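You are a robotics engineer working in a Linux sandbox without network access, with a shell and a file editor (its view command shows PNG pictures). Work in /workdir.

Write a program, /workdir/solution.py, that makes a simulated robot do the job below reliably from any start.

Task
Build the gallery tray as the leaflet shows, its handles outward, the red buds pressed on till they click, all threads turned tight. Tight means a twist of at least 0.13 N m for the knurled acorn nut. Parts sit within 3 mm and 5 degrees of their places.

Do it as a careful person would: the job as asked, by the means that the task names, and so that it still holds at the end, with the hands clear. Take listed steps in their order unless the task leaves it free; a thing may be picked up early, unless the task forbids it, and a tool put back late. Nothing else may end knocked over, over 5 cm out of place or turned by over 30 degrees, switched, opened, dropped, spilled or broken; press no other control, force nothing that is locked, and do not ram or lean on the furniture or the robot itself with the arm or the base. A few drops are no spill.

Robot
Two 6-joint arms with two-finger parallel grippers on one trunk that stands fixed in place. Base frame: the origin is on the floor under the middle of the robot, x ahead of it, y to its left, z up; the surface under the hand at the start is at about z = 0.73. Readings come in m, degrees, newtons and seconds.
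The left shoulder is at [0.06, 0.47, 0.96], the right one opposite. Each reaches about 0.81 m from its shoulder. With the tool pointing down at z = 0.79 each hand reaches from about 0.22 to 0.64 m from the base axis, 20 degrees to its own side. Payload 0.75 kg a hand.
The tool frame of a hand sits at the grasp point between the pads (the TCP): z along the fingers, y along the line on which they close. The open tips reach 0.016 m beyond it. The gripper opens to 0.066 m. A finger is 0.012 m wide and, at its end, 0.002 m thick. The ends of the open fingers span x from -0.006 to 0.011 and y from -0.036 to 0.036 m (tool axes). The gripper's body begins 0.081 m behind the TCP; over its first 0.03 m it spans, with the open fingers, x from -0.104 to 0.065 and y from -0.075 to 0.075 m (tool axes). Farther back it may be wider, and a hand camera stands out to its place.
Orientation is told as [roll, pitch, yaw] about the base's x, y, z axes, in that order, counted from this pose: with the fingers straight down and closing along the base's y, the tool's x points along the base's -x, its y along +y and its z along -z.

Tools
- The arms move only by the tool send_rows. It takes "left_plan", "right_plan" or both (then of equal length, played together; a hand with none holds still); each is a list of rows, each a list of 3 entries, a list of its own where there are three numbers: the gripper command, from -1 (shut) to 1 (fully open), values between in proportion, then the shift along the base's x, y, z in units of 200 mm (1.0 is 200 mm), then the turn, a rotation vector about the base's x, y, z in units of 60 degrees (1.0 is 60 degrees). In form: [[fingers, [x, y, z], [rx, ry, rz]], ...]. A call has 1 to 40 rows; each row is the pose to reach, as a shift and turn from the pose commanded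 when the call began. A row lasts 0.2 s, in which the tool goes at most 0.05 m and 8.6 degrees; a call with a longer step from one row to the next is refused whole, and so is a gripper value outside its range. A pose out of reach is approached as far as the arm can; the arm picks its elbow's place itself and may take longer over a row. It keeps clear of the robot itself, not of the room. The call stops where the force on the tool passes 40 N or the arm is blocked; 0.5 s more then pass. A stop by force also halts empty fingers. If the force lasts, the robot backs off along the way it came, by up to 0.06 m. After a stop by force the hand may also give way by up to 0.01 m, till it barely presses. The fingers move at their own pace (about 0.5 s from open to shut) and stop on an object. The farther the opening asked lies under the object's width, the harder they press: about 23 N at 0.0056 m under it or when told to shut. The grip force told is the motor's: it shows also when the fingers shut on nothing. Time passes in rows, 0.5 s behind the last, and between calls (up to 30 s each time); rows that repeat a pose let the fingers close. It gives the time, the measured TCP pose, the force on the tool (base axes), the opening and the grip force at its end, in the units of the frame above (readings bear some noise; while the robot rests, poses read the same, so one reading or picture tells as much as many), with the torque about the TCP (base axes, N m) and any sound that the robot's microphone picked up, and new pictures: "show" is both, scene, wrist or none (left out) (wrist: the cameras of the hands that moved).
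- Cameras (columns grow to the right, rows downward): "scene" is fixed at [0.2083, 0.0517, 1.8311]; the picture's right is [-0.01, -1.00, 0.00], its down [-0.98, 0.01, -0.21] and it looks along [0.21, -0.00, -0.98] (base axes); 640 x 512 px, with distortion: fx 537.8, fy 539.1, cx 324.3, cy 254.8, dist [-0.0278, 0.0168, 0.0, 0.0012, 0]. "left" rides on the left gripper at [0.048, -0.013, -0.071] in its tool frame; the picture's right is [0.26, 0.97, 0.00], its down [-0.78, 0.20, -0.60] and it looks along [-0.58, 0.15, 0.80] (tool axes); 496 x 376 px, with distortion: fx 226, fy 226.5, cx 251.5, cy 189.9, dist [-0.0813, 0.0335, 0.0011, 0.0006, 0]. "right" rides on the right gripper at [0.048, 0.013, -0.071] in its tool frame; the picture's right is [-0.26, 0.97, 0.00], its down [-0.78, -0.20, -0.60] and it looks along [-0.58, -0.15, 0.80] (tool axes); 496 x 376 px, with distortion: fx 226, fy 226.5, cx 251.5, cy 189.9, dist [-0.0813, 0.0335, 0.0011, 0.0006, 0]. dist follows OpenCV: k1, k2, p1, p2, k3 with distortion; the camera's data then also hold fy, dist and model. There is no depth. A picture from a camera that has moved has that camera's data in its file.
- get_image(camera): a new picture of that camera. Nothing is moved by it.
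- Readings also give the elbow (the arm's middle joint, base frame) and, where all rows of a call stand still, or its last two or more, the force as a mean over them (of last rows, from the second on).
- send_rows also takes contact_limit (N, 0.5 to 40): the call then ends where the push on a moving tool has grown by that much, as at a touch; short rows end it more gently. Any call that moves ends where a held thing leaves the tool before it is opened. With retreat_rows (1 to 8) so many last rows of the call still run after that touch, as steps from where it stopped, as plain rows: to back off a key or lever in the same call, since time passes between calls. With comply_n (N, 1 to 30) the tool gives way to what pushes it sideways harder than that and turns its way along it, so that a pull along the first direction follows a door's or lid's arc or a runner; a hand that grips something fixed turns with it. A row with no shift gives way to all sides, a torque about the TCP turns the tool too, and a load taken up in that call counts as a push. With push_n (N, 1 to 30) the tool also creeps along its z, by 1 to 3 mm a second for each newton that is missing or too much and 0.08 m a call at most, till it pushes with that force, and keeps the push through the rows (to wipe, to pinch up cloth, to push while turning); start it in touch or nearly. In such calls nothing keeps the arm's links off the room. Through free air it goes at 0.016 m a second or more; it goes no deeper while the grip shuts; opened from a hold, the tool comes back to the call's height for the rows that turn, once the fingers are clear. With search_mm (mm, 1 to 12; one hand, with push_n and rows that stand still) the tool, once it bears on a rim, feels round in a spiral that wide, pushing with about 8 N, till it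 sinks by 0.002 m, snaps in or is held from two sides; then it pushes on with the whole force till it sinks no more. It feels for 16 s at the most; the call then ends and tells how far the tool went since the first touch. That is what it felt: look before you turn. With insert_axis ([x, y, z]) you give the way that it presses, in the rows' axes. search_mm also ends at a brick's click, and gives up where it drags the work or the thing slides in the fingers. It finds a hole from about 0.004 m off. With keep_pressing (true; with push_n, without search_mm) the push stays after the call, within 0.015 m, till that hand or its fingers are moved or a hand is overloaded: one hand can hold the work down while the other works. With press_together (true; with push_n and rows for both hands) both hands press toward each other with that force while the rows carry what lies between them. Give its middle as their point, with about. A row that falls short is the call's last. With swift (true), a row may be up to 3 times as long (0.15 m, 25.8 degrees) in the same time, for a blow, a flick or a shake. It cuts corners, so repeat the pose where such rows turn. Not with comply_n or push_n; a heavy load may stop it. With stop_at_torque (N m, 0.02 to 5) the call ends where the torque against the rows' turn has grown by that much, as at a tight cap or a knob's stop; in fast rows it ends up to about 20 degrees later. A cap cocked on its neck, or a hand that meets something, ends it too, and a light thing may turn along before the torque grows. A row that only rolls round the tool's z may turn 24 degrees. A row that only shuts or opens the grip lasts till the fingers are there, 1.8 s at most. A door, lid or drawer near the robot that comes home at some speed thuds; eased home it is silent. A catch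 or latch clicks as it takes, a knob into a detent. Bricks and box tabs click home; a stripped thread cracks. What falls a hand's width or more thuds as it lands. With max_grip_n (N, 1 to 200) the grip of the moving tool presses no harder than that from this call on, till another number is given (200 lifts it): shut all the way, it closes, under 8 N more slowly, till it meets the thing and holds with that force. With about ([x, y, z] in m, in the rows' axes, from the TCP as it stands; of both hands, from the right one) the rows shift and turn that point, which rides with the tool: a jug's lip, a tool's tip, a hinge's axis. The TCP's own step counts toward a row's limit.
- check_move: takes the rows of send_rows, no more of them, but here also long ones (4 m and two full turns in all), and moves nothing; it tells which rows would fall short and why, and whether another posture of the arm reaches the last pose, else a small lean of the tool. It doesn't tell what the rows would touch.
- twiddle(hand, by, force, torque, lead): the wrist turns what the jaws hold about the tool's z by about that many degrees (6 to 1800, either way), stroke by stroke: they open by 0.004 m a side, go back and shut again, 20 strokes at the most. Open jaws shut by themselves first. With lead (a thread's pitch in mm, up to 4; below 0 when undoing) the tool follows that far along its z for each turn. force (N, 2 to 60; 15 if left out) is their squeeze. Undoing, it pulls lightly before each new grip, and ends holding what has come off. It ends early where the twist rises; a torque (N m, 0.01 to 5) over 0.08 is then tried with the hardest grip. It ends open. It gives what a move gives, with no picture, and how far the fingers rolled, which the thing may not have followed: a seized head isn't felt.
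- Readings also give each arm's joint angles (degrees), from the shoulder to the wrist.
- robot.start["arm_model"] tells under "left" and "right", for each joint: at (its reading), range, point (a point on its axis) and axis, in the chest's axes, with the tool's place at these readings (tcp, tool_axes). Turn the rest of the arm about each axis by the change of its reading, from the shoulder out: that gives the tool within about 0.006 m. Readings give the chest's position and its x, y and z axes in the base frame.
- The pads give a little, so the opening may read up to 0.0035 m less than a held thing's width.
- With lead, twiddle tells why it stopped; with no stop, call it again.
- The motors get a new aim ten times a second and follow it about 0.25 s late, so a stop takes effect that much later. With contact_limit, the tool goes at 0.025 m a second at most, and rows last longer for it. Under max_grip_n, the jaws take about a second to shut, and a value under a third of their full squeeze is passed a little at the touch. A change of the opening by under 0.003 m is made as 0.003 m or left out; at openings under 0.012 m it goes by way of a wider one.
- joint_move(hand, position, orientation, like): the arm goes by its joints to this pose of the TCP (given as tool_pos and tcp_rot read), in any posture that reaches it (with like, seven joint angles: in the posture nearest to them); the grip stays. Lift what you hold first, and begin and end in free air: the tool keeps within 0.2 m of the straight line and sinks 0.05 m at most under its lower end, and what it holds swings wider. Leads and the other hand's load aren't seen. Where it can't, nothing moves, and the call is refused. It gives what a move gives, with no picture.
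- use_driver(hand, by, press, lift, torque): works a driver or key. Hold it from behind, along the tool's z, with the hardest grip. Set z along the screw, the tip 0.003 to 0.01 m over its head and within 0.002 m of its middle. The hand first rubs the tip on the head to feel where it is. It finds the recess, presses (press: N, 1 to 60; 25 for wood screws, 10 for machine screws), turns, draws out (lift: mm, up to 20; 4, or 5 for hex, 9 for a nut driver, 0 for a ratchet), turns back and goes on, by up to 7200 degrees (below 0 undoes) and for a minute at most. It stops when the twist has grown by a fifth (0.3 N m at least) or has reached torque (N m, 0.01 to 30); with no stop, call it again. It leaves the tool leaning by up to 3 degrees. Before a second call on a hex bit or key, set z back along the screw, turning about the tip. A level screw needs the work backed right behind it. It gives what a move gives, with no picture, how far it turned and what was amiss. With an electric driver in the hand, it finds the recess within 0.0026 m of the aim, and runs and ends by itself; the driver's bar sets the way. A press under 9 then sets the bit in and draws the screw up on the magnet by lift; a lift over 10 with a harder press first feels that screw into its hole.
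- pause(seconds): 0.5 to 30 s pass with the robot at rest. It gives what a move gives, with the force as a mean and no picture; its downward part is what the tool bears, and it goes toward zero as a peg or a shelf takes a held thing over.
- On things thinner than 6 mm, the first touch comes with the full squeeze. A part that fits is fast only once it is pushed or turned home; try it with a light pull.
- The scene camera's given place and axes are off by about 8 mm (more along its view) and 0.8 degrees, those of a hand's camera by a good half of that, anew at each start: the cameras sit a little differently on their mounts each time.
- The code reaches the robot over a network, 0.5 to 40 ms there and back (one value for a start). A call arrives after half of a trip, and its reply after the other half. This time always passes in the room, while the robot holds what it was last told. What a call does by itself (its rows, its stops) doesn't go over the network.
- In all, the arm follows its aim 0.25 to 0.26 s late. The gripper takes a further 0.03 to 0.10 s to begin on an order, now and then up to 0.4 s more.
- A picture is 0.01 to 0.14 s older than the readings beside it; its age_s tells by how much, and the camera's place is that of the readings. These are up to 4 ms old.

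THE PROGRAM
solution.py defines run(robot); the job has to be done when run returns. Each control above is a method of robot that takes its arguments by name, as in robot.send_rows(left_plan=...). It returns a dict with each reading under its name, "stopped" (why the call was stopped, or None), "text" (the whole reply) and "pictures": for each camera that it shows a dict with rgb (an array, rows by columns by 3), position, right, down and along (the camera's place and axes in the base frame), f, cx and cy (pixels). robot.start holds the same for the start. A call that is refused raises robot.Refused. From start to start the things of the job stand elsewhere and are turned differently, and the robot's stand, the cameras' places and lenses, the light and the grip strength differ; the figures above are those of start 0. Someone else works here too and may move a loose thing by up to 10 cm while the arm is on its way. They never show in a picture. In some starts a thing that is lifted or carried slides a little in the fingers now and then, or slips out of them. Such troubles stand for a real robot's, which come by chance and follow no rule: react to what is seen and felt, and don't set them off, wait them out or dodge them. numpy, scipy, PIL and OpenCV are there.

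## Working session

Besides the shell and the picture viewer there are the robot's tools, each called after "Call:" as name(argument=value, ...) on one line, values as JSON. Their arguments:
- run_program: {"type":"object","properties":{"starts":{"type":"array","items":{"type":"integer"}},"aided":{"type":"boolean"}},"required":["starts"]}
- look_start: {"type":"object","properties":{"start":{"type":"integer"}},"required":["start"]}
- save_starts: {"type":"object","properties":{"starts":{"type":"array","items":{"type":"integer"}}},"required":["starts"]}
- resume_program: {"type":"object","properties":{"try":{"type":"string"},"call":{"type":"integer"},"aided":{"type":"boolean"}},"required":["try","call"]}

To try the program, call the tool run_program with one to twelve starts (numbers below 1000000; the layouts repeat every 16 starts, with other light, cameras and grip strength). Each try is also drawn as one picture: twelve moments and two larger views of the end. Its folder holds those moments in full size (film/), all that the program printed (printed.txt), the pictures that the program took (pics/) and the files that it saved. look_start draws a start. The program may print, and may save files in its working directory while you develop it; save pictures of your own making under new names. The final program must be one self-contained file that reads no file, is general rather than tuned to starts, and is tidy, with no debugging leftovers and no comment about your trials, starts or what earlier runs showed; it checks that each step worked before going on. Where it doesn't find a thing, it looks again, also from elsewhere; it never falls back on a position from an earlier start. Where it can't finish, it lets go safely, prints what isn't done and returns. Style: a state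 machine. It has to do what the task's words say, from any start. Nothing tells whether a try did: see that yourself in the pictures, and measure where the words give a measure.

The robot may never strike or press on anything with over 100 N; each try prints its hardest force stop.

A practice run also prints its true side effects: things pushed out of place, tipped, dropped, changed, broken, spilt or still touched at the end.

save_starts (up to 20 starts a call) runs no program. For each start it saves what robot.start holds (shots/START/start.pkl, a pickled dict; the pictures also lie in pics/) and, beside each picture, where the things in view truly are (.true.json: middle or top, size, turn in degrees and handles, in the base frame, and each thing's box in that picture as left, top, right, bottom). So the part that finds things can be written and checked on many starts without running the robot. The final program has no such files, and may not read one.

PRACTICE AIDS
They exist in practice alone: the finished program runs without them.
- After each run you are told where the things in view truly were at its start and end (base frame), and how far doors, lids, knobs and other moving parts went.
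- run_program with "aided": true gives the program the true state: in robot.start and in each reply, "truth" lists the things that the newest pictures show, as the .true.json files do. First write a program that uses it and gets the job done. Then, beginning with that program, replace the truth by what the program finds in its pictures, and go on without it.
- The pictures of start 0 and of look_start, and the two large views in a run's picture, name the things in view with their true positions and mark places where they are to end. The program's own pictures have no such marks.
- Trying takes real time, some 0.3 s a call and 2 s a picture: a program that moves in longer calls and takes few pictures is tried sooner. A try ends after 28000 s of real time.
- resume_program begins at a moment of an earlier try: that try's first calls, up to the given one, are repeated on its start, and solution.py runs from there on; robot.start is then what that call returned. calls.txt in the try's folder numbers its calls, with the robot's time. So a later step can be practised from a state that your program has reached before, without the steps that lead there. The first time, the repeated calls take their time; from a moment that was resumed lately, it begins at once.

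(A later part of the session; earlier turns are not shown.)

```bash
cd /workdir; cat src/f_plan.py
```

```text
# ---------------------------------------------------------------- planning

Grip = namedtuple('Grip', 'cost R p pad closing width hold')
TIP = np.array([4.2, 0, 16.2]) * MM
# Large parts: where they are pinched (mm), along which own axis, how wide they are there and the fingers open (mm).
PINCHES = {
    'frame': [((0, 72 * s, 45), 1, 5.2, 22) for s in (1, -1)],
    'plate': [((0, 91.5 * s, 2.6), 1, 2.1, 14) for s in (1, -1)] + [((131.5 * s, 0, 3.5), 0, 2.1, 16) for s in (1, -1)],
    'rail': [((0, 71.8 * s, 1), 1, 14.6, 26) for s in (1, -1)] + [((114.6 * s, 0, 1), 0, 20.4, 32) for s in (1, -1)],
    'handle': [((0, 0, 1.5), 0, 19.2, 25.5)] + [((0, 42 * s, 1.5), 0, 19.2, 28) for s in (1, -1)],
}
# Heavy parts: the least and the most (degrees) by which they droop from the pinch, as the grip is strong or weak.
DROOP = {'frame': (4, 9), 'plate': (1, 23), 'rail': (0, 2)}
# Small parts: the height on their axis (mm) that meets this point of the pads (tool axes, mm), to move or to mount them.
MOVING_HOLD = {'baluster': (15, (4.5, 0, 11)), 'nut': (9, (4.5, 0, 11)), 'rosette': (4, (4.2, 0, 13)),
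               'bud': (8, (4.5, 0, 11))}
MOUNTING_HOLD = {'baluster': (20, (3, 0, 11)), 'nut': (7, (.5, 0, 11)), 'rosette': (4, (4, 0, 13.3)),
                 'bud': (7, (3, 0, 11))}
RIGHTS_ITSELF = {'baluster': 18, 'nut': 28, 'rosette': 28, 'bud': 24}
# The cost of putting a thing down in the tray's way, on the rail's battens or where the rail is to be handed on.
KEEPING_FREE = {'way': 7, 'battens': 9, 'rail': 2}
STROKE = 158 * DEG
STUD_REACH = .576
LIFTING_REACH = .615
NEAREST_PLACE = .285
BODY_FACE = np.array([(x, y, -80) for x in (-100, -60, -20, 20, 60) for y in (-70, -25, 25, 70)]
                     + [(65, y, -59) for y in (-25, 25)]) * MM
MAP_CORNER, MAP_STEP, MAP_SHAPE = np.array([0, -.9]), 3 * MM, (340, 620)


def gripper_gap(points, opening):
    """How far points (tool axes) stay from the fingers and from the gripper's body and camera."""
    if not len(points):
        return 1.
    x, y, z = points.T / MM
    back, out = 16.2 - z, abs(y) - opening / 2 / MM
    fingers = np.max([-back, back - 100, .94 * (-.7 - .364 * back - x), .98 * (x - 9.1 - .19 * back), -out,
                      .92 * (out - 2.05 - .433 * back)], 0)
    body = np.max([z + 81, -104 - x, x - 65, abs(y) - 75], 0)
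    camera = np.max([z + 60, abs(x - 50) - 22, abs(y) - 36], 0)
    return min(fingers.min(), body.min() - 4, camera.min() - 4) * MM


def gripper_corners(opening):
    """Eight corners of the fingers, then those of the body and the camera, in the tool's axes."""
    half = opening / 2 / MM
    return np.array([(x, side * y, z) for x, y, z in (
        (-.7, half + 1, 16.2), (9.1, half + 1, 16.2), (-4, half + 6, 7), (11, half + 6, 7), (68, 75, -77),
        (-107, 75, -77), (75, 36, -56)) for side in (1, -1)]) * MM


def pointing(closing, pitch, down=-UP):
    """The tool's axes with the fingers closing along a direction and pitched about it."""
    z = turn(closing * pitch) @ down
    return np.c_[np.cross(closing, z), closing, z]


def upright(thing):
    return tilt_of(thing.R) < 9 * DEG or thing.kind in ('baluster', 'rosette') and tilt_of(thing.R) > 171 * DEG


def drooped(R, p, pad, degrees):
    """A part's pose after it has drooped from the point where it is pinched."""
    sag = turn(unit(np.cross(UP, p - pad)) * degrees * DEG)
    return sag @ R, pad + sag @ (p - pad)


def cells_of(points):
    cells = np.clip(((points[..., :2] - MAP_CORNER) / MAP_STEP).round().astype('i4'), 0, np.array(MAP_SHAPE) - 1)
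    return cells[..., 0], cells[..., 1]


def hull_of(points):
    return cv2.convexHull(np.stack(cells_of(points)[::-1], 1).astype('i4'))


def gap_map(outlines):
    """A function that tells how far points stay, seen from above, from the hulls of these sets of points."""
    free = np.ones(MAP_SHAPE, 'u1')
    for points in outlines:
        cv2.fillConvexPoly(free, hull_of(points), 0)
    gaps = cv2.distanceTransform(free, cv2.DIST_L2, 5) * MAP_STEP
    return lambda points: gaps[cells_of(points)]


def footprint(kind, step=.02):
    """Points all over a large part's plan."""
    low, high = CLOUDS[kind].min(0), CLOUDS[kind].max(0)
    xs, ys = (np.linspace(low[k], high[k], int((high[k] - low[k]) / step) + 2) for k in (0, 1))
    return np.array([(x, y, 0) for x in xs for y in ys])


class Obstacles:
    """Points on the things that a hand has to keep clear of, and a map of their heights."""

    def __init__(self, clouds):
        self.points = np.concatenate(clouds + [np.zeros((0, 3))])
        heights = np.full(MAP_SHAPE, MAT_TOP)
        np.maximum.at(heights, cells_of(self.points), self.points[:, 2])
        self.heights = cv2.dilate(heights, np.ones((11, 11)))

    def under_body(self, Rs, ps):
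        """For tool poses, how far the gripper's body stays above everything."""
        points = (BODY_FACE @ Rs.transpose(0, 2, 1)) + ps[:, None]
        return (points[..., 2] - self.heights[cells_of(points)]).min(1)


class Planner:
    """Chooses grips, places and viewpoints that are in reach and clear of everything known."""

    def __init__(self, world, builder):
        self.world, self.builder = world, builder
        self.kept_free = {}

    def mat_axes(self):
        """The mat's axes with x to the robot's right and y away from it."""
        R = rot_z(heading(self.world.mat.R[:, 0]))
        return R if R[0, 1] > 0 else rot_z(np.pi) @ R

    def mat_grid(self, half_length, half_width, step):
        xs, ys = (np.linspace(-half, half, int(2 * half / step) + 1) for half in (half_length, half_width))
        return np.array([(x, y, 0) for x in xs for y in ys]) @ self.mat_axes().T + [*self.world.mat.p[:2], MAT_TOP]

    def span(self, p):
        """The level distance of points from the building arm's shoulder."""
        return np.linalg.norm((p - self.builder.shoulder)[..., :2], axis=-1)

    def haul(self, hand, p):
        """The shift toward its shoulder after which an arm has the strength to lift the frame from p."""
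        way = (hand.shoulder - p) * [1, 1, 0]
        return unit(way) * max(norm(way) - LIFTING_REACH, 0)

    def obstacles(self, without=None):
        return Obstacles([t.cloud() for t in self.world.known() if t is not without])

    def crowding(self, R, p, width, points, wanted=6 * MM):
        """The cost of a tool pose for what it comes close to; infinite where it collides."""
        corners = gripper_corners(width) @ R.T + p
        above = corners[:, 2] - self.world.floor_at(corners, 1.5 * MM)
        gap = gripper_gap((points[(abs(points - p) < .17).all(1)] - p) @ R, width)
        if above[8:].min() < 0 or above[:8].min() < -2 * MM or gap < min(wanted - 4 * MM, -3 * MM):
            return np.inf
        x, y, z = ((np.r_[corners, [p - .27 * R[:, 2]]] - self.world.mat.p) @ self.mat_axes()).T
        outside = max((y - BOARD[1] - .04 - .4 * z).max(), 2.4 * (abs(x).max() - BOARD[0] - .115), 0)
        return (.6 * max(wanted - gap, 0) / (6 * MM) + 2 * (gap < wanted - 5 * MM) + 50 * outside
                + .3 * max(1 - above[8:].min() / .015, 0))

    def off_the_floor(self, grip):
        """The grip, raised a little if the fingertips need that."""
        corners = gripper_corners(grip.width)[:8] @ grip.R.T + grip.p
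        lift = np.clip((self.world.floor_at(corners, 1.5 * MM) + .7 * MM - corners[:, 2]).max(), 0, 3 * MM)
        return grip._replace(cost=grip.cost + 100 * lift, p=grip.p + lift * UP)

    def small_grips(self, thing, mounting):
        height, pad = (MOUNTING_HOLD if mounting else MOVING_HOLD)[thing.kind]
        hold, axis = 2 * RADIUS[thing.kind], UP if upright(thing) else thing.R[:, 2]
        at = thing.middle + axis * (height * MM - HEIGHT[thing.kind] / 2)
        if upright(thing):
            closings = [level(angle * DEG) for angle in range(0, 360, 15)]
            pitches = (0,) if mounting else (0, 14, -14, 26, -26, 36, -36, 45, -45)
        else:
            closings = [] if mounting else [side * unit(np.cross(UP, axis)) for side in (1, -1)]
            pitches = range(-48, 49, 6)
        for closing in closings:
            for pitch in pitches:
                R = pointing(closing, pitch * DEG)
                for spare, cost in ((13 * MM, 0), (7 * MM, .4)):
                    yield Grip(cost + (pitch / 80) ** 2, R, at - R @ pad * MM, at, closing, hold + spare, hold)
        if not mounting and abs(axis[2]) < .6 and thing.kind != 'rosette':
            hold = HEIGHT[thing.kind]
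            for closing in (axis, -axis):
                for pitch in (0, 14, -14, 26, -26):
                    R = pointing(unit(closing * [1, 1, 0]), pitch * DEG)
                    yield Grip(1 + abs(pitch) / 60, R, thing.middle - R @ pad * MM, thing.middle, closing,
                               hold + 10 * MM, hold)

    def large_grips(self, thing, pinches, leans=(0,)):
        R, p = thing.pose()
        pad = np.array([3, 0, -4]) * MM if thing.kind == 'frame' else TIP
        for place, axis, hold, width in pinches:
            at = p + R @ place * MM
            for side in (1, -1):
                for pitch in (0, 8, -8, 16, -16, 24, -24, 32, -32)[:5 if thing.kind == 'plate' else 9]:
                    for lean in leans:
                        tool = turn(unit(np.cross(UP, at - p)) * lean * DEG) @ pointing(side * R[:, axis], pitch * DEG,
                                                                                        -R[:, 2])
                        cost = (pitch / (12 if thing.kind == 'plate' else 28)) ** 2 + lean / 40
                        cost += 1.8 * (thing.kind == 'handle' and place[1] != 0)
                        lift = UP * 4.9 * MM * abs(np.sin(pitch * DEG))
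                        yield Grip(cost, tool, at + lift - tool @ pad, at, side * R[:, axis], width * MM, hold * MM)

    def grips(self, thing, mounting):
        if thing.kind in RADIUS:
            return self.small_grips(thing, mounting)
        return self.large_grips(thing, PINCHES[thing.kind][:2 if thing.kind == 'plate' or thing.kind == 'rail'
                                                           and mounting else None])

    def best_pick(self, thing, hands, grips, goals):
        """The cheapest (cost, hand, grip) that can take the thing and bring it to one of the goals, or None."""
        obstacles, grips = self.obstacles(thing), list(grips)
        if not grips:
            return None
        Rs, ps = np.array([g.R for g in grips]), np.array([g.p for g in grips])
        variety = np.random.default_rng(thing.failures).random(len(grips)) * .4 * thing.failures
        options = [(cost + grip.cost, hand, grip) for hand in hands for cost, grip in zip(
            hand.effort(Rs, ps, hand.joints) + hand.effort(Rs, ps + .1 * UP) / 2 + variety, grips) if cost < np.inf]
        best, least = (np.inf,), goals.least if goals else 0
        for cost, hand, grip in sorted(options, key=lambda option: option[0]):
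            if cost + least >= best[0]:
                break
            grip = self.off_the_floor(grip._replace(cost=cost))
            cost = grip.cost + self.crowding(grip.R, grip.p, grip.width, obstacles.points)
            start = hand.solve(grip.R, grip.p)
            if thing.kind == 'frame':
                cost += max(72 - hand.solve(grip.R, grip.p + .06 * UP)[2] / DEG, 0) / 14
                cost += 10 * norm(self.haul(hand, thing.p))
            if thing.kind == 'handle':
                loop = thing.cloud()[CLOUDS['handle'][:, 2] > 10 * MM]
                cost += 600 * max(2 * MM - gripper_gap((loop - grip.p) @ grip.R, grip.width), 0)
            if cost + least < best[0]:
                if goals:
                    poses = [drooped(*thing.pose(), grip.pad, degrees) for degrees in DROOP.get(thing.kind, [0])]
                    cost += max(self.best_goal(hand, grip.R.T @ R, (p - grip.p) @ grip.R, grip.hold, goals, start,
                                               obstacles)[0] for R, p in poses)
                best = (cost, hand, grip) if cost < best[0] else best
        return best if best[0] < np.inf else None

    def best_goal(self, hand, own_R, own_p, hold, goals, start, obstacles):
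        """The cheapest of the goals for a thing held like this: cost, the tool's pose and the goal's index."""
        Rs, ps, costs = goals.tool_poses(own_R, own_p)
        lowest = (Rs[:, 2] @ gripper_corners(hold)[8:].T).min(1) + ps[:, 2]
        costs, best = np.where(lowest > MAT_TOP, costs, np.inf), (np.inf, None, None, None)
        open_ = np.flatnonzero(costs < np.inf)
        costs[open_] += hand.effort(Rs[open_], ps[open_], start)
        open_ = np.flatnonzero(costs < np.inf)
        costs[open_] += hand.effort(Rs[open_], ps[open_] + goals.rise * UP) / 2
        costs[open_] += 150 * np.maximum(4 * MM - obstacles.under_body(Rs[open_], ps[open_]), 0)
        for index in np.argsort(costs)[:40]:
            if costs[index] < best[0]:
                cost = costs[index] + self.crowding(Rs[index], ps[index], hold + goals.spare, obstacles.points,
                                                    goals.gap)
                best = (cost, Rs[index], ps[index], index) if cost < best[0] else best
        return best

    def free_places(self, thing, preference):
        """Goals for putting a thing down on the mat or before it; preference(turn, middles) tells what each costs."""
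        small, obstacles = thing.kind in RADIUS, self.obstacles(thing)
        gap_at = gap_map([t.cloud() for t in self.world.known() if t is not thing])
        kept = [(KEEPING_FREE[name], gap_map([outline])) for name, outline in self.kept_free.items()
                if thing.kind not in ('frame', name)]
        middle = (CLOUDS[thing.kind].min(0) + CLOUDS[thing.kind].max(0)) / 2
        spots = self.mat_grid(BOARD[0] - .02, BOARD[1] + .03, .02) - .05 * self.mat_axes()[:, 1]
        spots, Rs, ps, costs = spots[spots[:, 0] > NEAREST_PLACE], [], [], []
        for posture, posture_cost in self.postures(thing):
            for yaw in range(0, 360, 15):
                R = rot_z(yaw * DEG) @ posture
                origins = spots - (R @ middle) * [1, 1, 0] - UP * (CLOUDS[thing.kind] @ R[2]).min()
                if small:
                    plan, width, inside = spots[:, None], .014, self.world.inside_mat(spots) - .012
                else:
                    plan, width = origins[:, None] + footprint(thing.kind) @ R.T, 0
                    feet = FEET['frame'] * .9 if thing.kind == 'rail' else FEET[thing.kind]
                    inside = self.world.inside_mat(origins[:, None] + feet @ R.T).min(1) - .006
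                gap, before = gap_at(plan).min(1) - width, -self.world.inside_mat(plan).max(1) - width - .006
                before[plan[..., 0].min(1) < NEAREST_PLACE - .01] = -1
                origins[before > 0, 2] -= MAT_TOP - TABLE_TOP
                inside = np.maximum(inside, before)
                cost = posture_cost + preference(R, spots) + 25 * np.maximum(.03 - gap, 0) + 20 * np.maximum(
                    .015 - inside, 0) + .3 * np.linalg.norm(spots - thing.p, axis=1) + .4 * (before > 0)
                for weight, kept_gap_at in kept:
                    kept_gap = kept_gap_at(plan).min(1) - width
                    cost += weight * (kept_gap < 8 * MM) + 15 * np.maximum(.025 - kept_gap, 0)
                if small and abs(R[2, 2]) < .3:
                    cost += self.righting_effort(R[:, 2], spots, obstacles)
                good = np.flatnonzero((gap > .007) & (inside > 0))
                ranks = np.unique((np.linspace(0, 1, 45 if small else 150) ** 2 * len(good)).astype(int))[:-1]
                good = good[np.argsort(cost[good])[ranks]]
                Rs.append(np.broadcast_to(R, (len(good), 3, 3)))
                ps.append(origins[good])
                costs.append(cost[good])
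        return Goals(*map(np.concatenate, (Rs, ps, costs)), spare=(6 if thing.kind == 'handle' else 10) * MM)

    def postures(self, thing):
        """The ways up in which a thing may be put down, with their costs; a small part may lean toward the hand."""
        if thing.kind not in RADIUS:
            return [(self.mat_axes(), 0.)]
        axis, approach = thing.R[:, 2], thing.parent.R[:, 2] if thing.parent else -UP
        postures = []
        for end in (axis, -axis) if thing.kind in ('baluster', 'rosette') else (axis,):
            righting = swing(end, UP)
            relief = turn_of(swing(righting @ approach, -UP))
            tilts = [tilt for tilt in np.linspace(0, RIGHTS_ITSELF[thing.kind], 4) if tilt * DEG <= norm(relief) < 2.8]
            postures += [(turn(unit(relief) * tilt * DEG) @ righting @ thing.R, tilt / 30) for tilt in tilts]
        if thing.kind != 'rosette' and abs(axis @ approach) < .9:
            lying = swing(axis, level(heading(axis if abs(axis[2]) < .7 else -approach * axis[2])))
            postures.append((lying @ thing.R, 2.5))
        return postures

    def righting_effort(self, axis, spots, obstacles):
        """The cost of taking a part that lies at these spots from beyond its tip, so as to stand it up."""
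        costs = []
        for side in (1, -1):
            R = pointing(side * unit(np.cross(UP, axis)), side * 40 * DEG)
            ps = spots + 9 * MM * UP - R @ TIP * .7
            room = obstacles.under_body(np.broadcast_to(R, (len(ps), 3, 3)), ps)
            costs.append(self.builder.effort(R, ps) + 150 * np.maximum(6 * MM - room, 0))
        return np.minimum(np.min(costs, 0), 3)

    def handy(self, kind):
        """The preference for places from which the building arm can go on with a part."""
        def preference(R, middles):
            if kind == 'rail':
                span = np.minimum(*(self.span(middles + side * .072 * R[:, 1]) for side in (1, -1)))
            else:
                span = self.span(middles)
            return 8 * np.maximum(span - .5, 0) + 25 * np.maximum(span - .565, 0) + 5 * np.maximum(.33 - span, 0)

        return preference

    def seat_goals(self, frame, seats):
        """Goals for mounting a part on one of these seats. A nut's lets the wrist make a whole stroke; with the
        plate, a stud ends in the finger's hollow back."""
        Rs, ps, owners = [], [], []
        for seat in seats:
            p = frame.p + frame.R @ seat.p
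            turns = [frame.R @ R for R in seat.turns]
            if seat.kind in RADIUS:
                turns = [frame.R @ rot_z(yaw * DEG) @ DOWN for yaw in range(0, 360, 15)]
            if seat.kind == 'nut':
                turns = [turns[0] @ rot_z(self.builder.solve(turns[0], p)[5] - STROKE + 8 * DEG)]
            Rs, ps, owners = Rs + turns, ps + [p] * len(turns), owners + [seat] * len(turns)
        goals = Goals(Rs, ps, [seat.failures for seat in owners], seat.top - seat.p[2] + .03, 6 * MM,
                      (-12 if seat.kind == 'plate' else 1) * MM, seat.kind in RADIUS)
        goals.seats = owners
        return goals

    def plate_effort(self, R, p):
        """The cost of lowering the plate on to a frame with these axes at these places."""
        costs = []
        for out in (R[:, 1], -R[:, 1]):
            for closing, pitch in product((out, -out), (0, 8, -8, 16, -16)):
                tools = [turn(np.cross(UP, out) * degrees * DEG) @ pointing(closing, pitch * DEG)
                         for degrees in DROOP['plate']]
                efforts = [sum(self.builder.effort(tool, p + out * .0915 + z * UP - tool @ TIP) for z in (.025, .115))
                           for tool in tools]
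                costs.append(np.maximum(*efforts) + (pitch / 30) ** 2)
        return np.min(costs, 0)

    def stud_span(self, R, p):
        return self.span(p[..., None, :] + np.c_[STUDS, np.zeros(6)] * MM @ R.T).max(-1)

    def footing(self, R, p):
        return self.world.inside_mat(p[..., None, :] + FEET['frame'] @ R.T).min(-1)

    def takes_plate(self, frame):
        """Whether the frame stands on the mat, along it, where the plate can be lowered on to it."""
        R, p = frame.pose()
        others = [t.cloud() for t in self.world.loose('rail')]
        return (self.footing(R, p) > 0 and abs(R[:, 0] @ self.mat_axes()[:, 0]) > .92 and self.plate_effort(R, p) < .55
                and gap_map(others)(p + footprint('plate') @ R.T).min() > 4 * MM)

    def blockers(self, way):
        hull = hull_of(way)
        return [t for t in self.world.loose('handle', *RADIUS) if max(
            cv2.pointPolygonTest(hull, (float(y), float(x)), True) for (y, x), in hull_of(t.cloud())) > -6 * MM / MAP_STEP]

    def way(self, *poses):
        """The outline that the plate, with the fingers at its ends, sweeps between these poses."""
        outline = np.array([(x * a, y * b, 0) for x, y in ((137, 97), (158, 15)) for a in (1, -1) for b in (1, -1)])
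        return np.concatenate([p + outline * MM @ R.T for R, p in poses])

    def staging_place(self, frame):
        """Where the frame is to take the plate."""
        if self.takes_plate(frame):
            return frame.pose()
        R, spots = self.mat_axes(), self.mat_grid(*(BOARD - .02), .02)
        gap = gap_map([t.cloud() for t in self.world.loose('plate', 'rail')])(spots[:, None] + footprint('plate') @ R.T)
        costs = 2 * self.plate_effort(R, spots) + 3 * self.stud_span(R, spots) + 40 * np.maximum(.012 - gap.min(1), 0)
        costs[(self.footing(R, spots) < 8 * MM) | (gap.min(1) <= 0)] = np.inf
        best = min(np.argsort(costs)[:40], key=lambda k: costs[k] + .35 * len(self.blockers(self.way((R, spots[k])))))
        return R, spots[best]

    def workable(self, frame):
        return self.stud_span(*frame.pose()) < STUD_REACH and self.footing(*frame.pose()) > 0

    def building_place(self, start):
        """Where the tray is to be built: on the mat, with every stud in easy reach, and little in the way there."""
        R, spots = self.mat_axes(), self.mat_grid(*(BOARD - .02), .01)
        spans = self.stud_span(R, spots)
        costs = (15 * np.maximum(spans - .535, 0) + 100 * np.maximum(spans - .562, 0)
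                 + 6 * abs((spots - start[1]) @ R[:, 1]) + 60 * np.maximum(.022 - self.footing(R, spots), 0))
        best = min(np.argsort(costs)[:50],
                   key=lambda k: costs[k] + .3 * len(self.blockers(self.way(start, (R, spots[k])))))
        return R, spots[best]

    def relay_place(self, tray):
        """The outline of the place where the right hand is to lay the rail for the left one."""
        R, spots, plan = self.mat_axes(), self.mat_grid(*(BOARD - [.115, .075]), .015), footprint('rail')
        gap_at = gap_map([self.way(tray), self.kept_free.get('battens', tray[1][None])])
        gap = gap_at(spots[:, None] + plan @ R.T).min(1)
        stretch = self.span((spots + .115 * R[:, 0]) * [1, -1, 1])
        costs = self.handy('rail')(R, spots) + 10 * np.maximum(stretch - .56, 0) + 60 * np.maximum(.025 - gap, 0)
        outlines = {k: spots[k] + plan * 1.1 @ R.T for k in np.argsort(costs)[:40]}
        return outlines[min(outlines, key=lambda k: costs[k] + .3 * len(self.blockers(outlines[k])))]

    def viewpoint(self, hand, target, distance, lowest, sight=-UP, keep_off=np.zeros((0, 3))):
        """A tool pose that shows the target clear of the fingers, as nearly along sight as may be; or None."""
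        Rs = np.array([rot_z(yaw * DEG) @ rot_y(-pitch * DEG) @ DOWN for yaw in range(0, 360, 15)
                       for pitch in (-25, -12, 0, 12, 25, 38)])
        sights = Rs @ unit(np.array([-.25, .05 * -hand.sign, .96]))
        ps = target - sights * distance - Rs @ hand.camera.own_p
        ps[:, 2] = np.maximum(ps[:, 2], lowest - (Rs[:, 2] @ gripper_corners(WIDE_OPEN).T).min(1))
        costs = hand.effort(Rs, ps, hand.joints) + 1.2 * np.linalg.norm(sights - sight, axis=1)
        costs[abs((ps - self.world.mat.p) @ self.mat_axes()[:, 0]) > BOARD[0]] = np.inf
        for index in np.argsort(costs)[:60]:
            R, p = Rs[index], ps[index]
            if costs[index] < np.inf and gripper_gap((keep_off - p) @ R, WIDE_OPEN) > .04 and self.crowding(
                    R, p, WIDE_OPEN, keep_off[:0]) < .5:
                return R, p
        return None


class Goals:
    """Poses at which a carried thing may end, with their costs. rise is how far above them it must get too,
    spare how much wider the fingers open there, gap the room that they should have."""

    def __init__(self, Rs, ps, costs, rise=.1, spare=10 * MM, gap=6 * MM, of_tool=False):
        self.Rs, self.ps, self.costs = np.array(Rs), np.array(ps), np.array(costs, float)
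        self.rise, self.spare, self.gap, self.of_tool = rise, spare, gap, of_tool
        self.least = self.costs.min(initial=np.inf)

    def tool_poses(self, own_R, own_p):
        Rs = self.Rs if self.of_tool else self.Rs @ own_R.T
        return Rs, self.ps - Rs @ own_p, self.costs


class Seat:
    """The place of one part on the frame (its axes, mm), with the part's own holes and the studs' height there."""

    def __init__(self, kind, at, height, turns=(0,), holes=((0, 0),)):
        self.kind, self.p, self.turns = kind, np.array([*at, height]) * MM, [rot_z(a * DEG) for a in turns]
        self.holes = np.c_[holes, np.zeros(len(holes))] * MM
        self.top = (75.6 if at in MIDDLE_STUDS else 78) * MM
        self.part, self.fast, self.failures = None, kind not in ('nut', 'bud'), 0

    @property
    def done(self):
        return bool(self.part) and self.fast


def tray_seats():
    return ([Seat('plate', (0, 0), 22, (0, 180), STUDS)] + [Seat('baluster', at, 24.2) for at in STUDS]
            + [Seat('rail', (0, 0), 54, (0, 180), STUDS)]
            + [Seat('handle', (x, 0), 62, (yaw,), ((0, 45), (0, -45))) for x, yaw in ((112, 0), (-112, 180))]
            + [Seat('nut', at, 70) for at in CORNER_STUDS] + [Seat('rosette', at, 62) for at in MIDDLE_STUDS]
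            + [Seat('bud', at, 70) for at in MIDDLE_STUDS])
```

```bash
cd /workdir; cat src/d_world.py
```

```text
# ---------------------------------------------------------------- what is where

def doubt(sideways, upward, tilt, yaw):
    """A pose's covariance in the base's axes from spreads in mm and degrees."""
    return np.diag(np.array([sideways * MM, sideways * MM, upward * MM, tilt * DEG, tilt * DEG, yaw * DEG]) ** 2)


def carried(jacobian, lever):
    """The Jacobian of a pose that rides on another at this lever."""
    return np.r_[jacobian[:3] - skew(lever) @ jacobian[3:], jacobian[3:]]


def doubt_about(axes, lever, shifts, turns):
    """The covariance of a pose that may shift (mm) along these axes and turn (degrees) about a point at -lever."""
    J = carried(np.kron(np.eye(2), axes), lever) * np.r_[np.array(shifts) * MM, np.array(turns) * DEG]
    return J @ J.T


class Thing:
    """A rigid thing whose pose is held relative to its parent: the base (None), a hand or the frame."""

    def __init__(self, world, kind, R, p, covariance, parent=None):
        self.world, self.kind, self.slots = world, kind, world.take_slots(6)
        self.lost, self.failures, self.misfits = False, 0, 0
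        self.put(R, p, covariance, parent)

    def put(self, R, p, covariance, parent=None):
        base_R, base_p = parent.pose() if parent else (np.eye(3), np.zeros(3))
        self.parent, self.own_R, self.own_p = parent, base_R.T @ R, (p - base_p) @ base_R
        self.world.covariance[self.slots] = self.world.covariance[:, self.slots] = 0
        self.loosen(covariance)

    def loosen(self, covariance):
        axes = np.kron(np.eye(2), self.parent.R if self.parent else np.eye(3))
        self.world.covariance[np.ix_(self.slots, self.slots)] += axes.T @ covariance @ axes

    def pose(self):
        if not self.parent:
            return self.own_R, self.own_p
        R, p = self.parent.pose()
        return R @ self.own_R, p + R @ self.own_p

    @property
    def R(self):
        return self.pose()[0]

    @property
    def p(self):
        return self.pose()[1]

    @property
    def middle(self):
        R, p = self.pose()
        return p + R[:, 2] * HEIGHT.get(self.kind, 0) / 2

    def model(self):
        return (self.kind, *self.pose())

    def cloud(self):
        R, p = self.pose()
        return CLOUDS[self.kind] @ R.T + p

    def jacobian(self):
        if self.parent:
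            R = self.parent.R
            J = carried(self.parent.jacobian(), R @ self.own_p)
        else:
            R, J = np.eye(3), np.zeros((6, len(self.world.covariance)))
        J[:, self.slots] += np.kron(np.eye(2), R)
        return J

    def correct(self, change):
        self.own_p, self.own_R = self.own_p + change[:3], turn(change[3:]) @ self.own_R


class World:
    """One Kalman filter over the arms' errors, the cameras' mounts and the poses of all things."""

    def __init__(self):
        self.covariance, self.corrected = np.zeros((300, 300)), np.zeros(300)
        self.free_slots = list(range(300))
        self.hands, self.things, self.mat, self.last_seen = [], [], None, {}

    def take_slots(self, count):
        taken, self.free_slots = self.free_slots[:count], self.free_slots[count:]
        return taken

    def add(self, kind, R, p, covariance):
        self.things.append(Thing(self, kind, R, p, covariance))
        return self.things[-1]

    def forget(self, thing):
        if thing.kind in RADIUS or thing.kind == 'handle':
            if thing in self.things:
                self.things.remove(thing)
                self.free_slots += thing.slots
        thing.lost, thing.misfits, self.last_seen[thing.kind] = True, 0, thing.p
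        if thing.parent in self.hands:
            thing.put(*thing.pose(), doubt(0, 0, 0, 0))

    def known(self, *kinds):
        return [t for t in self.things if (t.kind in kinds or not kinds) and not t.lost
                and not (t.parent and t.parent.lost)]

    def loose(self, *kinds):
        return [t for t in self.known(*kinds) if not t.parent]

    def inside_mat(self, p):
        """How far points lie within the mat's edges."""
        return (BOARD - abs((p - self.mat.p) @ self.mat.R)[..., :2]).min(-1)

    def floor_at(self, p, margin=0.):
        """The height of the plate, the mat or the table under points; plate and mat count as wider by margin."""
        floor = np.where(self.inside_mat(p) > -margin, MAT_TOP, TABLE_TOP)
        for plate in self.known('plate'):
            if plate.parent not in self.hands:
                own = (p - plate.p) @ plate.R
                height = plate.p[2] + own[..., :2] @ plate.R[2, :2] + 2.2 * MM
                floor = np.where((abs(own[..., :2]) < np.array([.132, .092]) + margin).all(-1), height, floor)
        return floor

    def rest(self, thing):
        """If the thing stands with all its foot on the mat or on the table, it is level and at that height."""
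        R, p = thing.pose()
        inside = self.inside_mat(FEET[thing.kind] @ R.T + p)
        floor = MAT_TOP if inside.min() > 0 else TABLE_TOP if inside.max() < -2 * MM else np.inf
        height, tilt = {'baluster': (5, 26), 'nut': (5, 28), 'bud': (5, 28), 'rosette': (3, 12)}.get(thing.kind, (3, 3))
        if abs(p[2] - floor) < height * MM and tilt_of(R) < tilt * DEG:
            information = np.diag([(.3 * MM) ** -2] + [((.6 if thing.kind in RADIUS else .1) * DEG) ** -2] * 2)
            self.measure(thing.jacobian()[2:5], information, information @ [floor - p[2], *np.cross(R[:, 2], UP)[:2]])

    def measure(self, J, information, pull):
        cross = self.covariance @ J.T
        gain = cross @ np.linalg.inv(np.eye(len(J)) + information @ J @ cross)
        self.covariance -= gain @ information @ cross.T
        self.covariance = (self.covariance + self.covariance.T) / 2
        self.correct(gain @ pull)

    def correct(self, change):
        self.corrected += change
        for node in self.hands + [h.camera for h in self.hands] + self.things + [self.mat] * bool(self.mat):
            node.correct(change[node.slots])

    @contextmanager
    def looking_back(self):
        """Afterwards the hands stand again as they do now, whichever earlier views were entered."""
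        now = [(hand, hand.joints, hand.opening) for hand in self.hands]
        try:
            yield
        finally:
            for hand, joints, opening in now:
                hand.stand_at(joints, opening)

    def enter(self, view):
        """Sets the view's hand as it stood when the picture was taken."""
        view.hand.stand_at(view.joints, view.opening)
        view.R, view.eye = view.hand.camera.pose()

    def models(self, view, without=None):
        things = [t for t in self.known() + view.hand.fingers if t is not without]
        return [t.model() for t in things if t.kind not in RADIUS or view.shows(t.middle, -60)]

    def relative(self, view, thing):
        """The Jacobian and the covariance of a thing's pose as the camera sees it."""
        J = thing.jacobian() - carried(view.hand.camera.jacobian(), thing.p - view.eye)
        return J, J @ self.covariance @ J.T + doubt(.03, .03, .02, .02)

    def track(self, view, thing):
        """Measures a known thing in the view; follows it if it was nudged and forgets it if it is gone."""
        view.R, view.eye = view.hand.camera.pose()
        small, fixed = thing.kind in RADIUS, thing is self.mat or thing in view.hand.fingers
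        J, spread = self.relative(view, thing)
        others, reach = self.models(view, thing), .33 if small else .5
        fit = Fit(view, thing.model(), spread, others, reach)
        if not fit.size:
            return fit
        root = thing.parent if thing.kind in ('plate', 'rail') and isinstance(thing.parent, Thing) else thing
        if (fit.share < .6 or fit.strain > 22) and not fixed and not isinstance(root.parent, Thing):
            nudge = doubt(4, 3, 12, 20) if small else doubt(4, 4, 5, 3) if root.parent else doubt(6, .5, .4, 3)
            second = Fit(view, thing.model(), spread + nudge, others, reach)
            if second.share > max(.6, fit.share + (.12 if fit.strain < 22 else -.05)) and second.size > 8:
                root.loosen(nudge)
                fit = second
            fit.present = max(fit.present, second.present if second.share > .45 else 0)
        fit.taken = fit.share > .5 and fit.strain < 40
        if fit.taken:
            self.measure(J, fit.information, fit.pull)
        elif small and not thing.parent and fit.present < .25 and fit.size > 10:
            self.forget(thing)
        return fit

    def judge(self, thing, fits):
        """Forgets a large part if its place is bare, or if view after view disagrees with it and all that it bears."""
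        fits = [fit for t, fit in fits.items() if thing in (t, t.parent) and t.kind not in RADIUS]
        size, agreeing, bare = np.sum([[f.size, f.size * f.share, f.size * f.bare] for f in fits] + [[0, 0, 0]], 0)
        if size > (45 if thing.kind == 'handle' else 90):
            thing.misfits = 0 if agreeing > .45 * size else thing.misfits + (agreeing < .3 * size)
            if agreeing < .25 * size and bare > .55 * size or thing.misfits > 2:
                self.forget(thing)

    def observe(self, view):
        """Takes in all that a view shows; returns the fit of each thing in it."""
        self.enter(view)
        order = ['finger+', 'finger-', 'mat', 'plate', 'rail', 'frame', 'handle']
        things = sorted(view.hand.fingers + [self.mat] + self.known(),
                        key=lambda t: (t.parent is view.hand and t.kind in COUNT, (order + [t.kind]).index(t.kind)))
        fits = {t: self.track(view, t) for t in things
                if (t.kind not in RADIUS or view.shows(t.middle, -10)) and not (t.lost or t.parent and t.parent.lost)}
        self.enter(view)
        if not any(hand.held and hand.held.kind in LARGE[:3] for hand in self.hands):
            for thing in self.loose(*LARGE):
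                self.judge(thing, fits)
        for thing in self.loose(*RADIUS):
            if thing in fits and fits[thing].size and fits[thing].share < .85 and norm(thing.p - view.eye) < .26:
                self.reconsider(view, thing)
        for kind in RADIUS:
            self.spot(view, kind)
        for thing in self.loose(*FEET):
            self.rest(thing)
        return {t: fit for t, fit in fits.items() if fit.size}

    def resting_poses(self, kind, eye, ray):
        """The poses, with their doubts, in which a small part whose middle lies on this ray may rest."""
        def at_height(z):
            return eye + ray * (z - eye[2]) / ray[2]

        floors = {round(float(self.floor_at(at_height(MAT_TOP + z * MM), margin * MM)), 3)
                  for z, margin in ((8, -10), (8, 10), (32, -5))}
        spread = doubt(3, 1.5 * len(floors), 5 * len(floors), 12)
        axes = [UP] + [np.sin(tilt * DEG) * level(angle * DEG) + np.cos(tilt * DEG) * UP
                       for tilt in RESTING_TILTS[kind]
                       for angle in range(0, 180 if tilt == 90 and kind in ('baluster', 'rosette') else 360, 30)]
        for axis in axes:
            R = swing(UP, axis)
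            rise = -((CLOUDS[kind] - UP * HEIGHT[kind] / 2) @ R[2]).min()
            for floor in floors:
                yield R, at_height(floor + rise) - axis * HEIGHT[kind] / 2, spread

    def guess(self, view, kind, pixel, others, rival=None):
        """The best pose of a small part near this pixel, with its doubt; None if none fits or beats the rival."""
        ray = view.rays(pixel)[0]
        distance = (MAT_TOP + 8 * MM - view.eye[2]) / min(ray[2], -1e-3)
        if not .05 < distance < .36 or self.inside_mat(view.eye + ray * distance) < -.14:
            return None
        half = int(view.focal[0] / 2 * .017 / distance / (ray @ view.R[:, 2]) ** 1.5) + 2
        slide = half // 2
        cells = np.round((pixel - .5) / 2).astype(int) + np.stack(np.meshgrid(*[np.arange(-half - slide,
                                                                                         half + slide + 1)] * 2), -1)
        held = np.clip(cells, 0, view.size // 2 - 1)
        rays = view.rays(cells * 2 + .5).reshape(*cells.shape[:2], 3)
        chances = view.chances[:, held[..., 1], held[..., 0]]
        small = [m for m in others if m[0] in RADIUS]
        hidden = (cells != held).any(-1) | (cast(small, view.eye, rays.reshape(-1, 3))[2] >= 0).reshape(cells.shape[:2])
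        classes, own = CLASSES[kind] + [HOLE], chances[CLASSES[kind]].sum(0)
        gains = np.stack([np.where(hidden, -.3, np.log((chances[c] + .15 * own + .7 * chances[FINGER] + .03)
                                                       / (1.03 - own - .5 * chances[HOLE]))) for c in classes], -1)

        def painted(R, p, window):
            met = cast([(kind, R, p)], view.eye, window.reshape(-1, 3))[1].reshape(window.shape[:2])
            return (met[..., None] == classes).astype('f4')

        ranked = []
        for R, p, spread in self.resting_poses(kind, view.eye, ray):
            scores = cv2.matchTemplate(gains.astype('f4'), painted(R, p, rays[slide:-slide, slide:-slide]),
                                       cv2.TM_CCORR)
            row, column = np.unravel_index(scores.argmax(), scores.shape)
            before, after = rays[half + slide, half + slide], rays[half + row, half + column]
            drop = p[2] + R[2, 2] * HEIGHT[kind] / 2 - view.eye[2]
            ranked.append((scores.max(), R, p + drop * (after / after[2] - before / before[2]), spread))
        ranked.sort(key=lambda entry: -entry[0])
        best, result = (painted(*rival, rays) * gains).sum() * 1.04 if rival else 0, None
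        for _, R, p, spread in ranked[:3]:
            fit = Fit(view, (kind, R, p), spread, others)
            score = (painted(fit.R, fit.p, rays) * gains).sum() - fit.strain * 2
            if fit.share > .6 and fit.size > 9 and score > max(best, 0):
                best, result = score, (fit.R, fit.p, spread)
        return result

    def reconsider(self, view, thing):
        better = self.guess(view, thing.kind, view.project(thing.middle), self.models(view, thing), thing.pose())
        if better:
            thing.put(*better)
            self.track(view, thing)

    def spot(self, view, kind):
        """Adds the small parts of this kind that the view shows and no known thing explains."""
        mask = np.isin(view.labels, CLASSES[kind])
        mask |= (view.labels == HOLE) & (cv2.dilate(mask.astype('u1'), np.ones((7, 7))) > 0)
        for _ in range(8):
            if len(rows) < 20:
                return
            explaining = [t.model() for t in self.known('handle', *RADIUS)]
            mask[rows, columns] = cast(explaining, view.eye, view.rays(np.c_[columns, rows] * 2 + .5))[2] < 0
            depth = cv2.GaussianBlur(cv2.distanceTransform(np.pad(mask, 1).astype('u1'), cv2.DIST_L2, 3), (0, 0), 1.5)
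            if depth.max() < 1.6:
                return
            row, column = np.array(np.unravel_index(depth.argmax(), depth.shape)) - 1
            found = self.guess(view, kind, np.array([column, row]) * 2 + .5, self.models(view))
            if found and len(self.free_slots) > 30:
                middle = found[1] + found[0][:, 2] * HEIGHT[kind] / 2
                for old in self.loose(*RADIUS):
                    if norm(old.middle - middle) < 12 * MM:
                        self.forget(old)
                self.track(view, self.add(kind, *found))
            rows, columns = np.ogrid[:mask.shape[0], :mask.shape[1]]
            mask &= np.hypot(rows - row, columns - column) > 1.5 * depth.max() + 1

    def plan_view(self, views, layers, step):
        """For each (class, height) a map from above, over all views: 1 where it shows, -1 where it doesn't."""
        x, y = np.meshgrid(np.arange(.05, .9, step), np.arange(-.75, .85, step), indexing='ij')
        maps = []
        for wanted, height in layers:
            points, total, weight = np.stack([x, y, np.full(x.shape, height)], -1), 0, .15
            for view in views:
                self.enter(view)
                cells = ((view.project(points) - .5) / 2).astype('f4')
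                against = view.chances[OTHER] + (wanted != MAT) * view.chances[MAT]
                near = view.shows(points) * np.minimum(.3 / np.linalg.norm(points - view.eye, axis=-1), 1) ** 4
                pro, contra = (cv2.remap(m, cells, None, cv2.INTER_LINEAR) for m in (view.chances[wanted], against))
                total, weight = total + near * (pro - contra), weight + near * (pro + contra)
            maps.append(total / weight)
        return np.dstack(maps).astype('f4'), np.array([x[0, 0], y[0, 0]])

    def match(self, kind, views, layers, floor, step, yaws):
        """The level pose at which a large part fits the views best, and the share of it that they confirm."""
        evidence, corner = self.plan_view(views, [(c, floor + z) for c, z in layers], step)
        for thing in self.known(kind):
            for x, y in (thing.cloud()[:, :2] - corner) / step:
                cv2.circle(evidence, (int(y), int(x)), 2, (0,) * 4, -1)
        half = int(np.linalg.norm(CLOUDS[kind][:, :2], axis=1).max() / step) + 1
        x, y = np.mgrid[-half:half + 1, -half:half + 1] * step
        rays = unit(np.c_[x.ravel(), y.ravel(), np.full(x.size, -3.)])
        met = cast([(kind, np.eye(3), np.zeros(3))], 3 * UP, rays)[1].reshape(x.shape)
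        stencil = (met[..., None] == [c for c, _ in layers]).astype('f4')
        evidence, best = np.pad(evidence, ((half, half), (half, half), (0, 0))), (-1,)
        for yaw in yaws:
            turned = cv2.warpAffine(stencil, cv2.getRotationMatrix2D((half, half), yaw, 1), x.shape)
            scores = cv2.matchTemplate(evidence, turned.reshape(stencil.shape), cv2.TM_CCORR) / stencil.sum()
            if scores.max() > best[0]:
                best = scores.max(), rot_z(yaw * DEG), np.r_[
                    corner + step * np.array(np.unravel_index(scores.argmax(), scores.shape)), floor]
        return best

    def calibrate(self, views):
        """Finds the mat and the large parts in the first views and, by them, the errors of arms and cameras."""
        score, R, p = self.match('mat', views, [(MAT, 0)], MAT_TOP, 8 * MM, range(0, 180, 3))
        if score < .25:
            return False
        self.mat = Thing(self, 'mat', R, p, doubt(20, .1, .03, 2))
        start = self.covariance.copy()
        lasting = [slot for hand in self.hands for slot in hand.slots[:9] + hand.camera.slots]
        for round_ in range(6):
            if round_ >= 3:
                self.locate_missing(views)
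            self.covariance = start.copy()
            for thing in self.things:
                thing.loosen(doubt(6, 4, 2.5, 2))
            drift = np.linalg.solve(start[np.ix_(lasting, lasting)], self.corrected[lasting])
            for view in views:
                self.enter(view)
                for thing in view.hand.fingers + [self.mat] + self.known():
                    self.track(view, thing)
            self.correct(-self.covariance[:, lasting] @ drift)
        return True

    def locate_missing(self, views):
        for kind in LARGE:
            while sum(t.kind == kind and not t.lost for t in self.things) < COUNT[kind] and self.locate(kind, views):
                pass

    def locate(self, kind, views):
        """Looks in the views for a large part that isn't known; returns whether it found one."""
        layers = {'frame': [(FRAME_TOP, 22 * MM)], 'plate': [(FLOOR, 2.5 * MM)], 'rail': [(RAIL_TOP, 12 * MM)],
                  'handle': [(HANDLE_TOP, 8 * MM), (LOOP, 23 * MM)]}[kind]
        yaws = range(0, 360, 8) if kind == 'handle' else range(0, 180, 4)
        old = next((t for t in self.things if t.kind == kind and t.lost), None)
        load = [t for t in self.things if t.kind == 'plate' and old and t.parent is old]
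        if load:
            score, R, p = self.match('plate', views, [(FLOOR, 24 * MM)], MAT_TOP, 3 * MM, yaws)
            R = R if R[:, 0] @ old.R[:, 0] > 0 else rot_z(np.pi) @ R
        else:
            floors = [MAT_TOP] + [MAT_TOP + .025, MAT_TOP + .05, MAT_TOP + .075] * bool(old)
            score, R, p = max((self.match(kind, views, layers, floor, 3 * MM, yaws) for floor in floors),
                              key=lambda found: found[0])
        if score < .2:
            return False
        spread = doubt(6, 8, 5, 3) if old else doubt(4, 4, 4 if kind == 'handle' else 2.5, 3)
        thing = old or self.add(kind, R, p, spread)
        thing.lost = False
        for _ in range(2):
            thing.put(R, p, spread)
            fits = []
            for view in sorted(views, key=lambda v: norm(v.eye - p)):
                self.enter(view)
                fits += [self.track(view, t) for t in load + [thing]]
            R, p = thing.pose()
        if sum(f.size * f.share for f in fits) < max(.5 * sum(f.size for f in fits), 40):
            self.forget(thing)
        return not thing.lost
```

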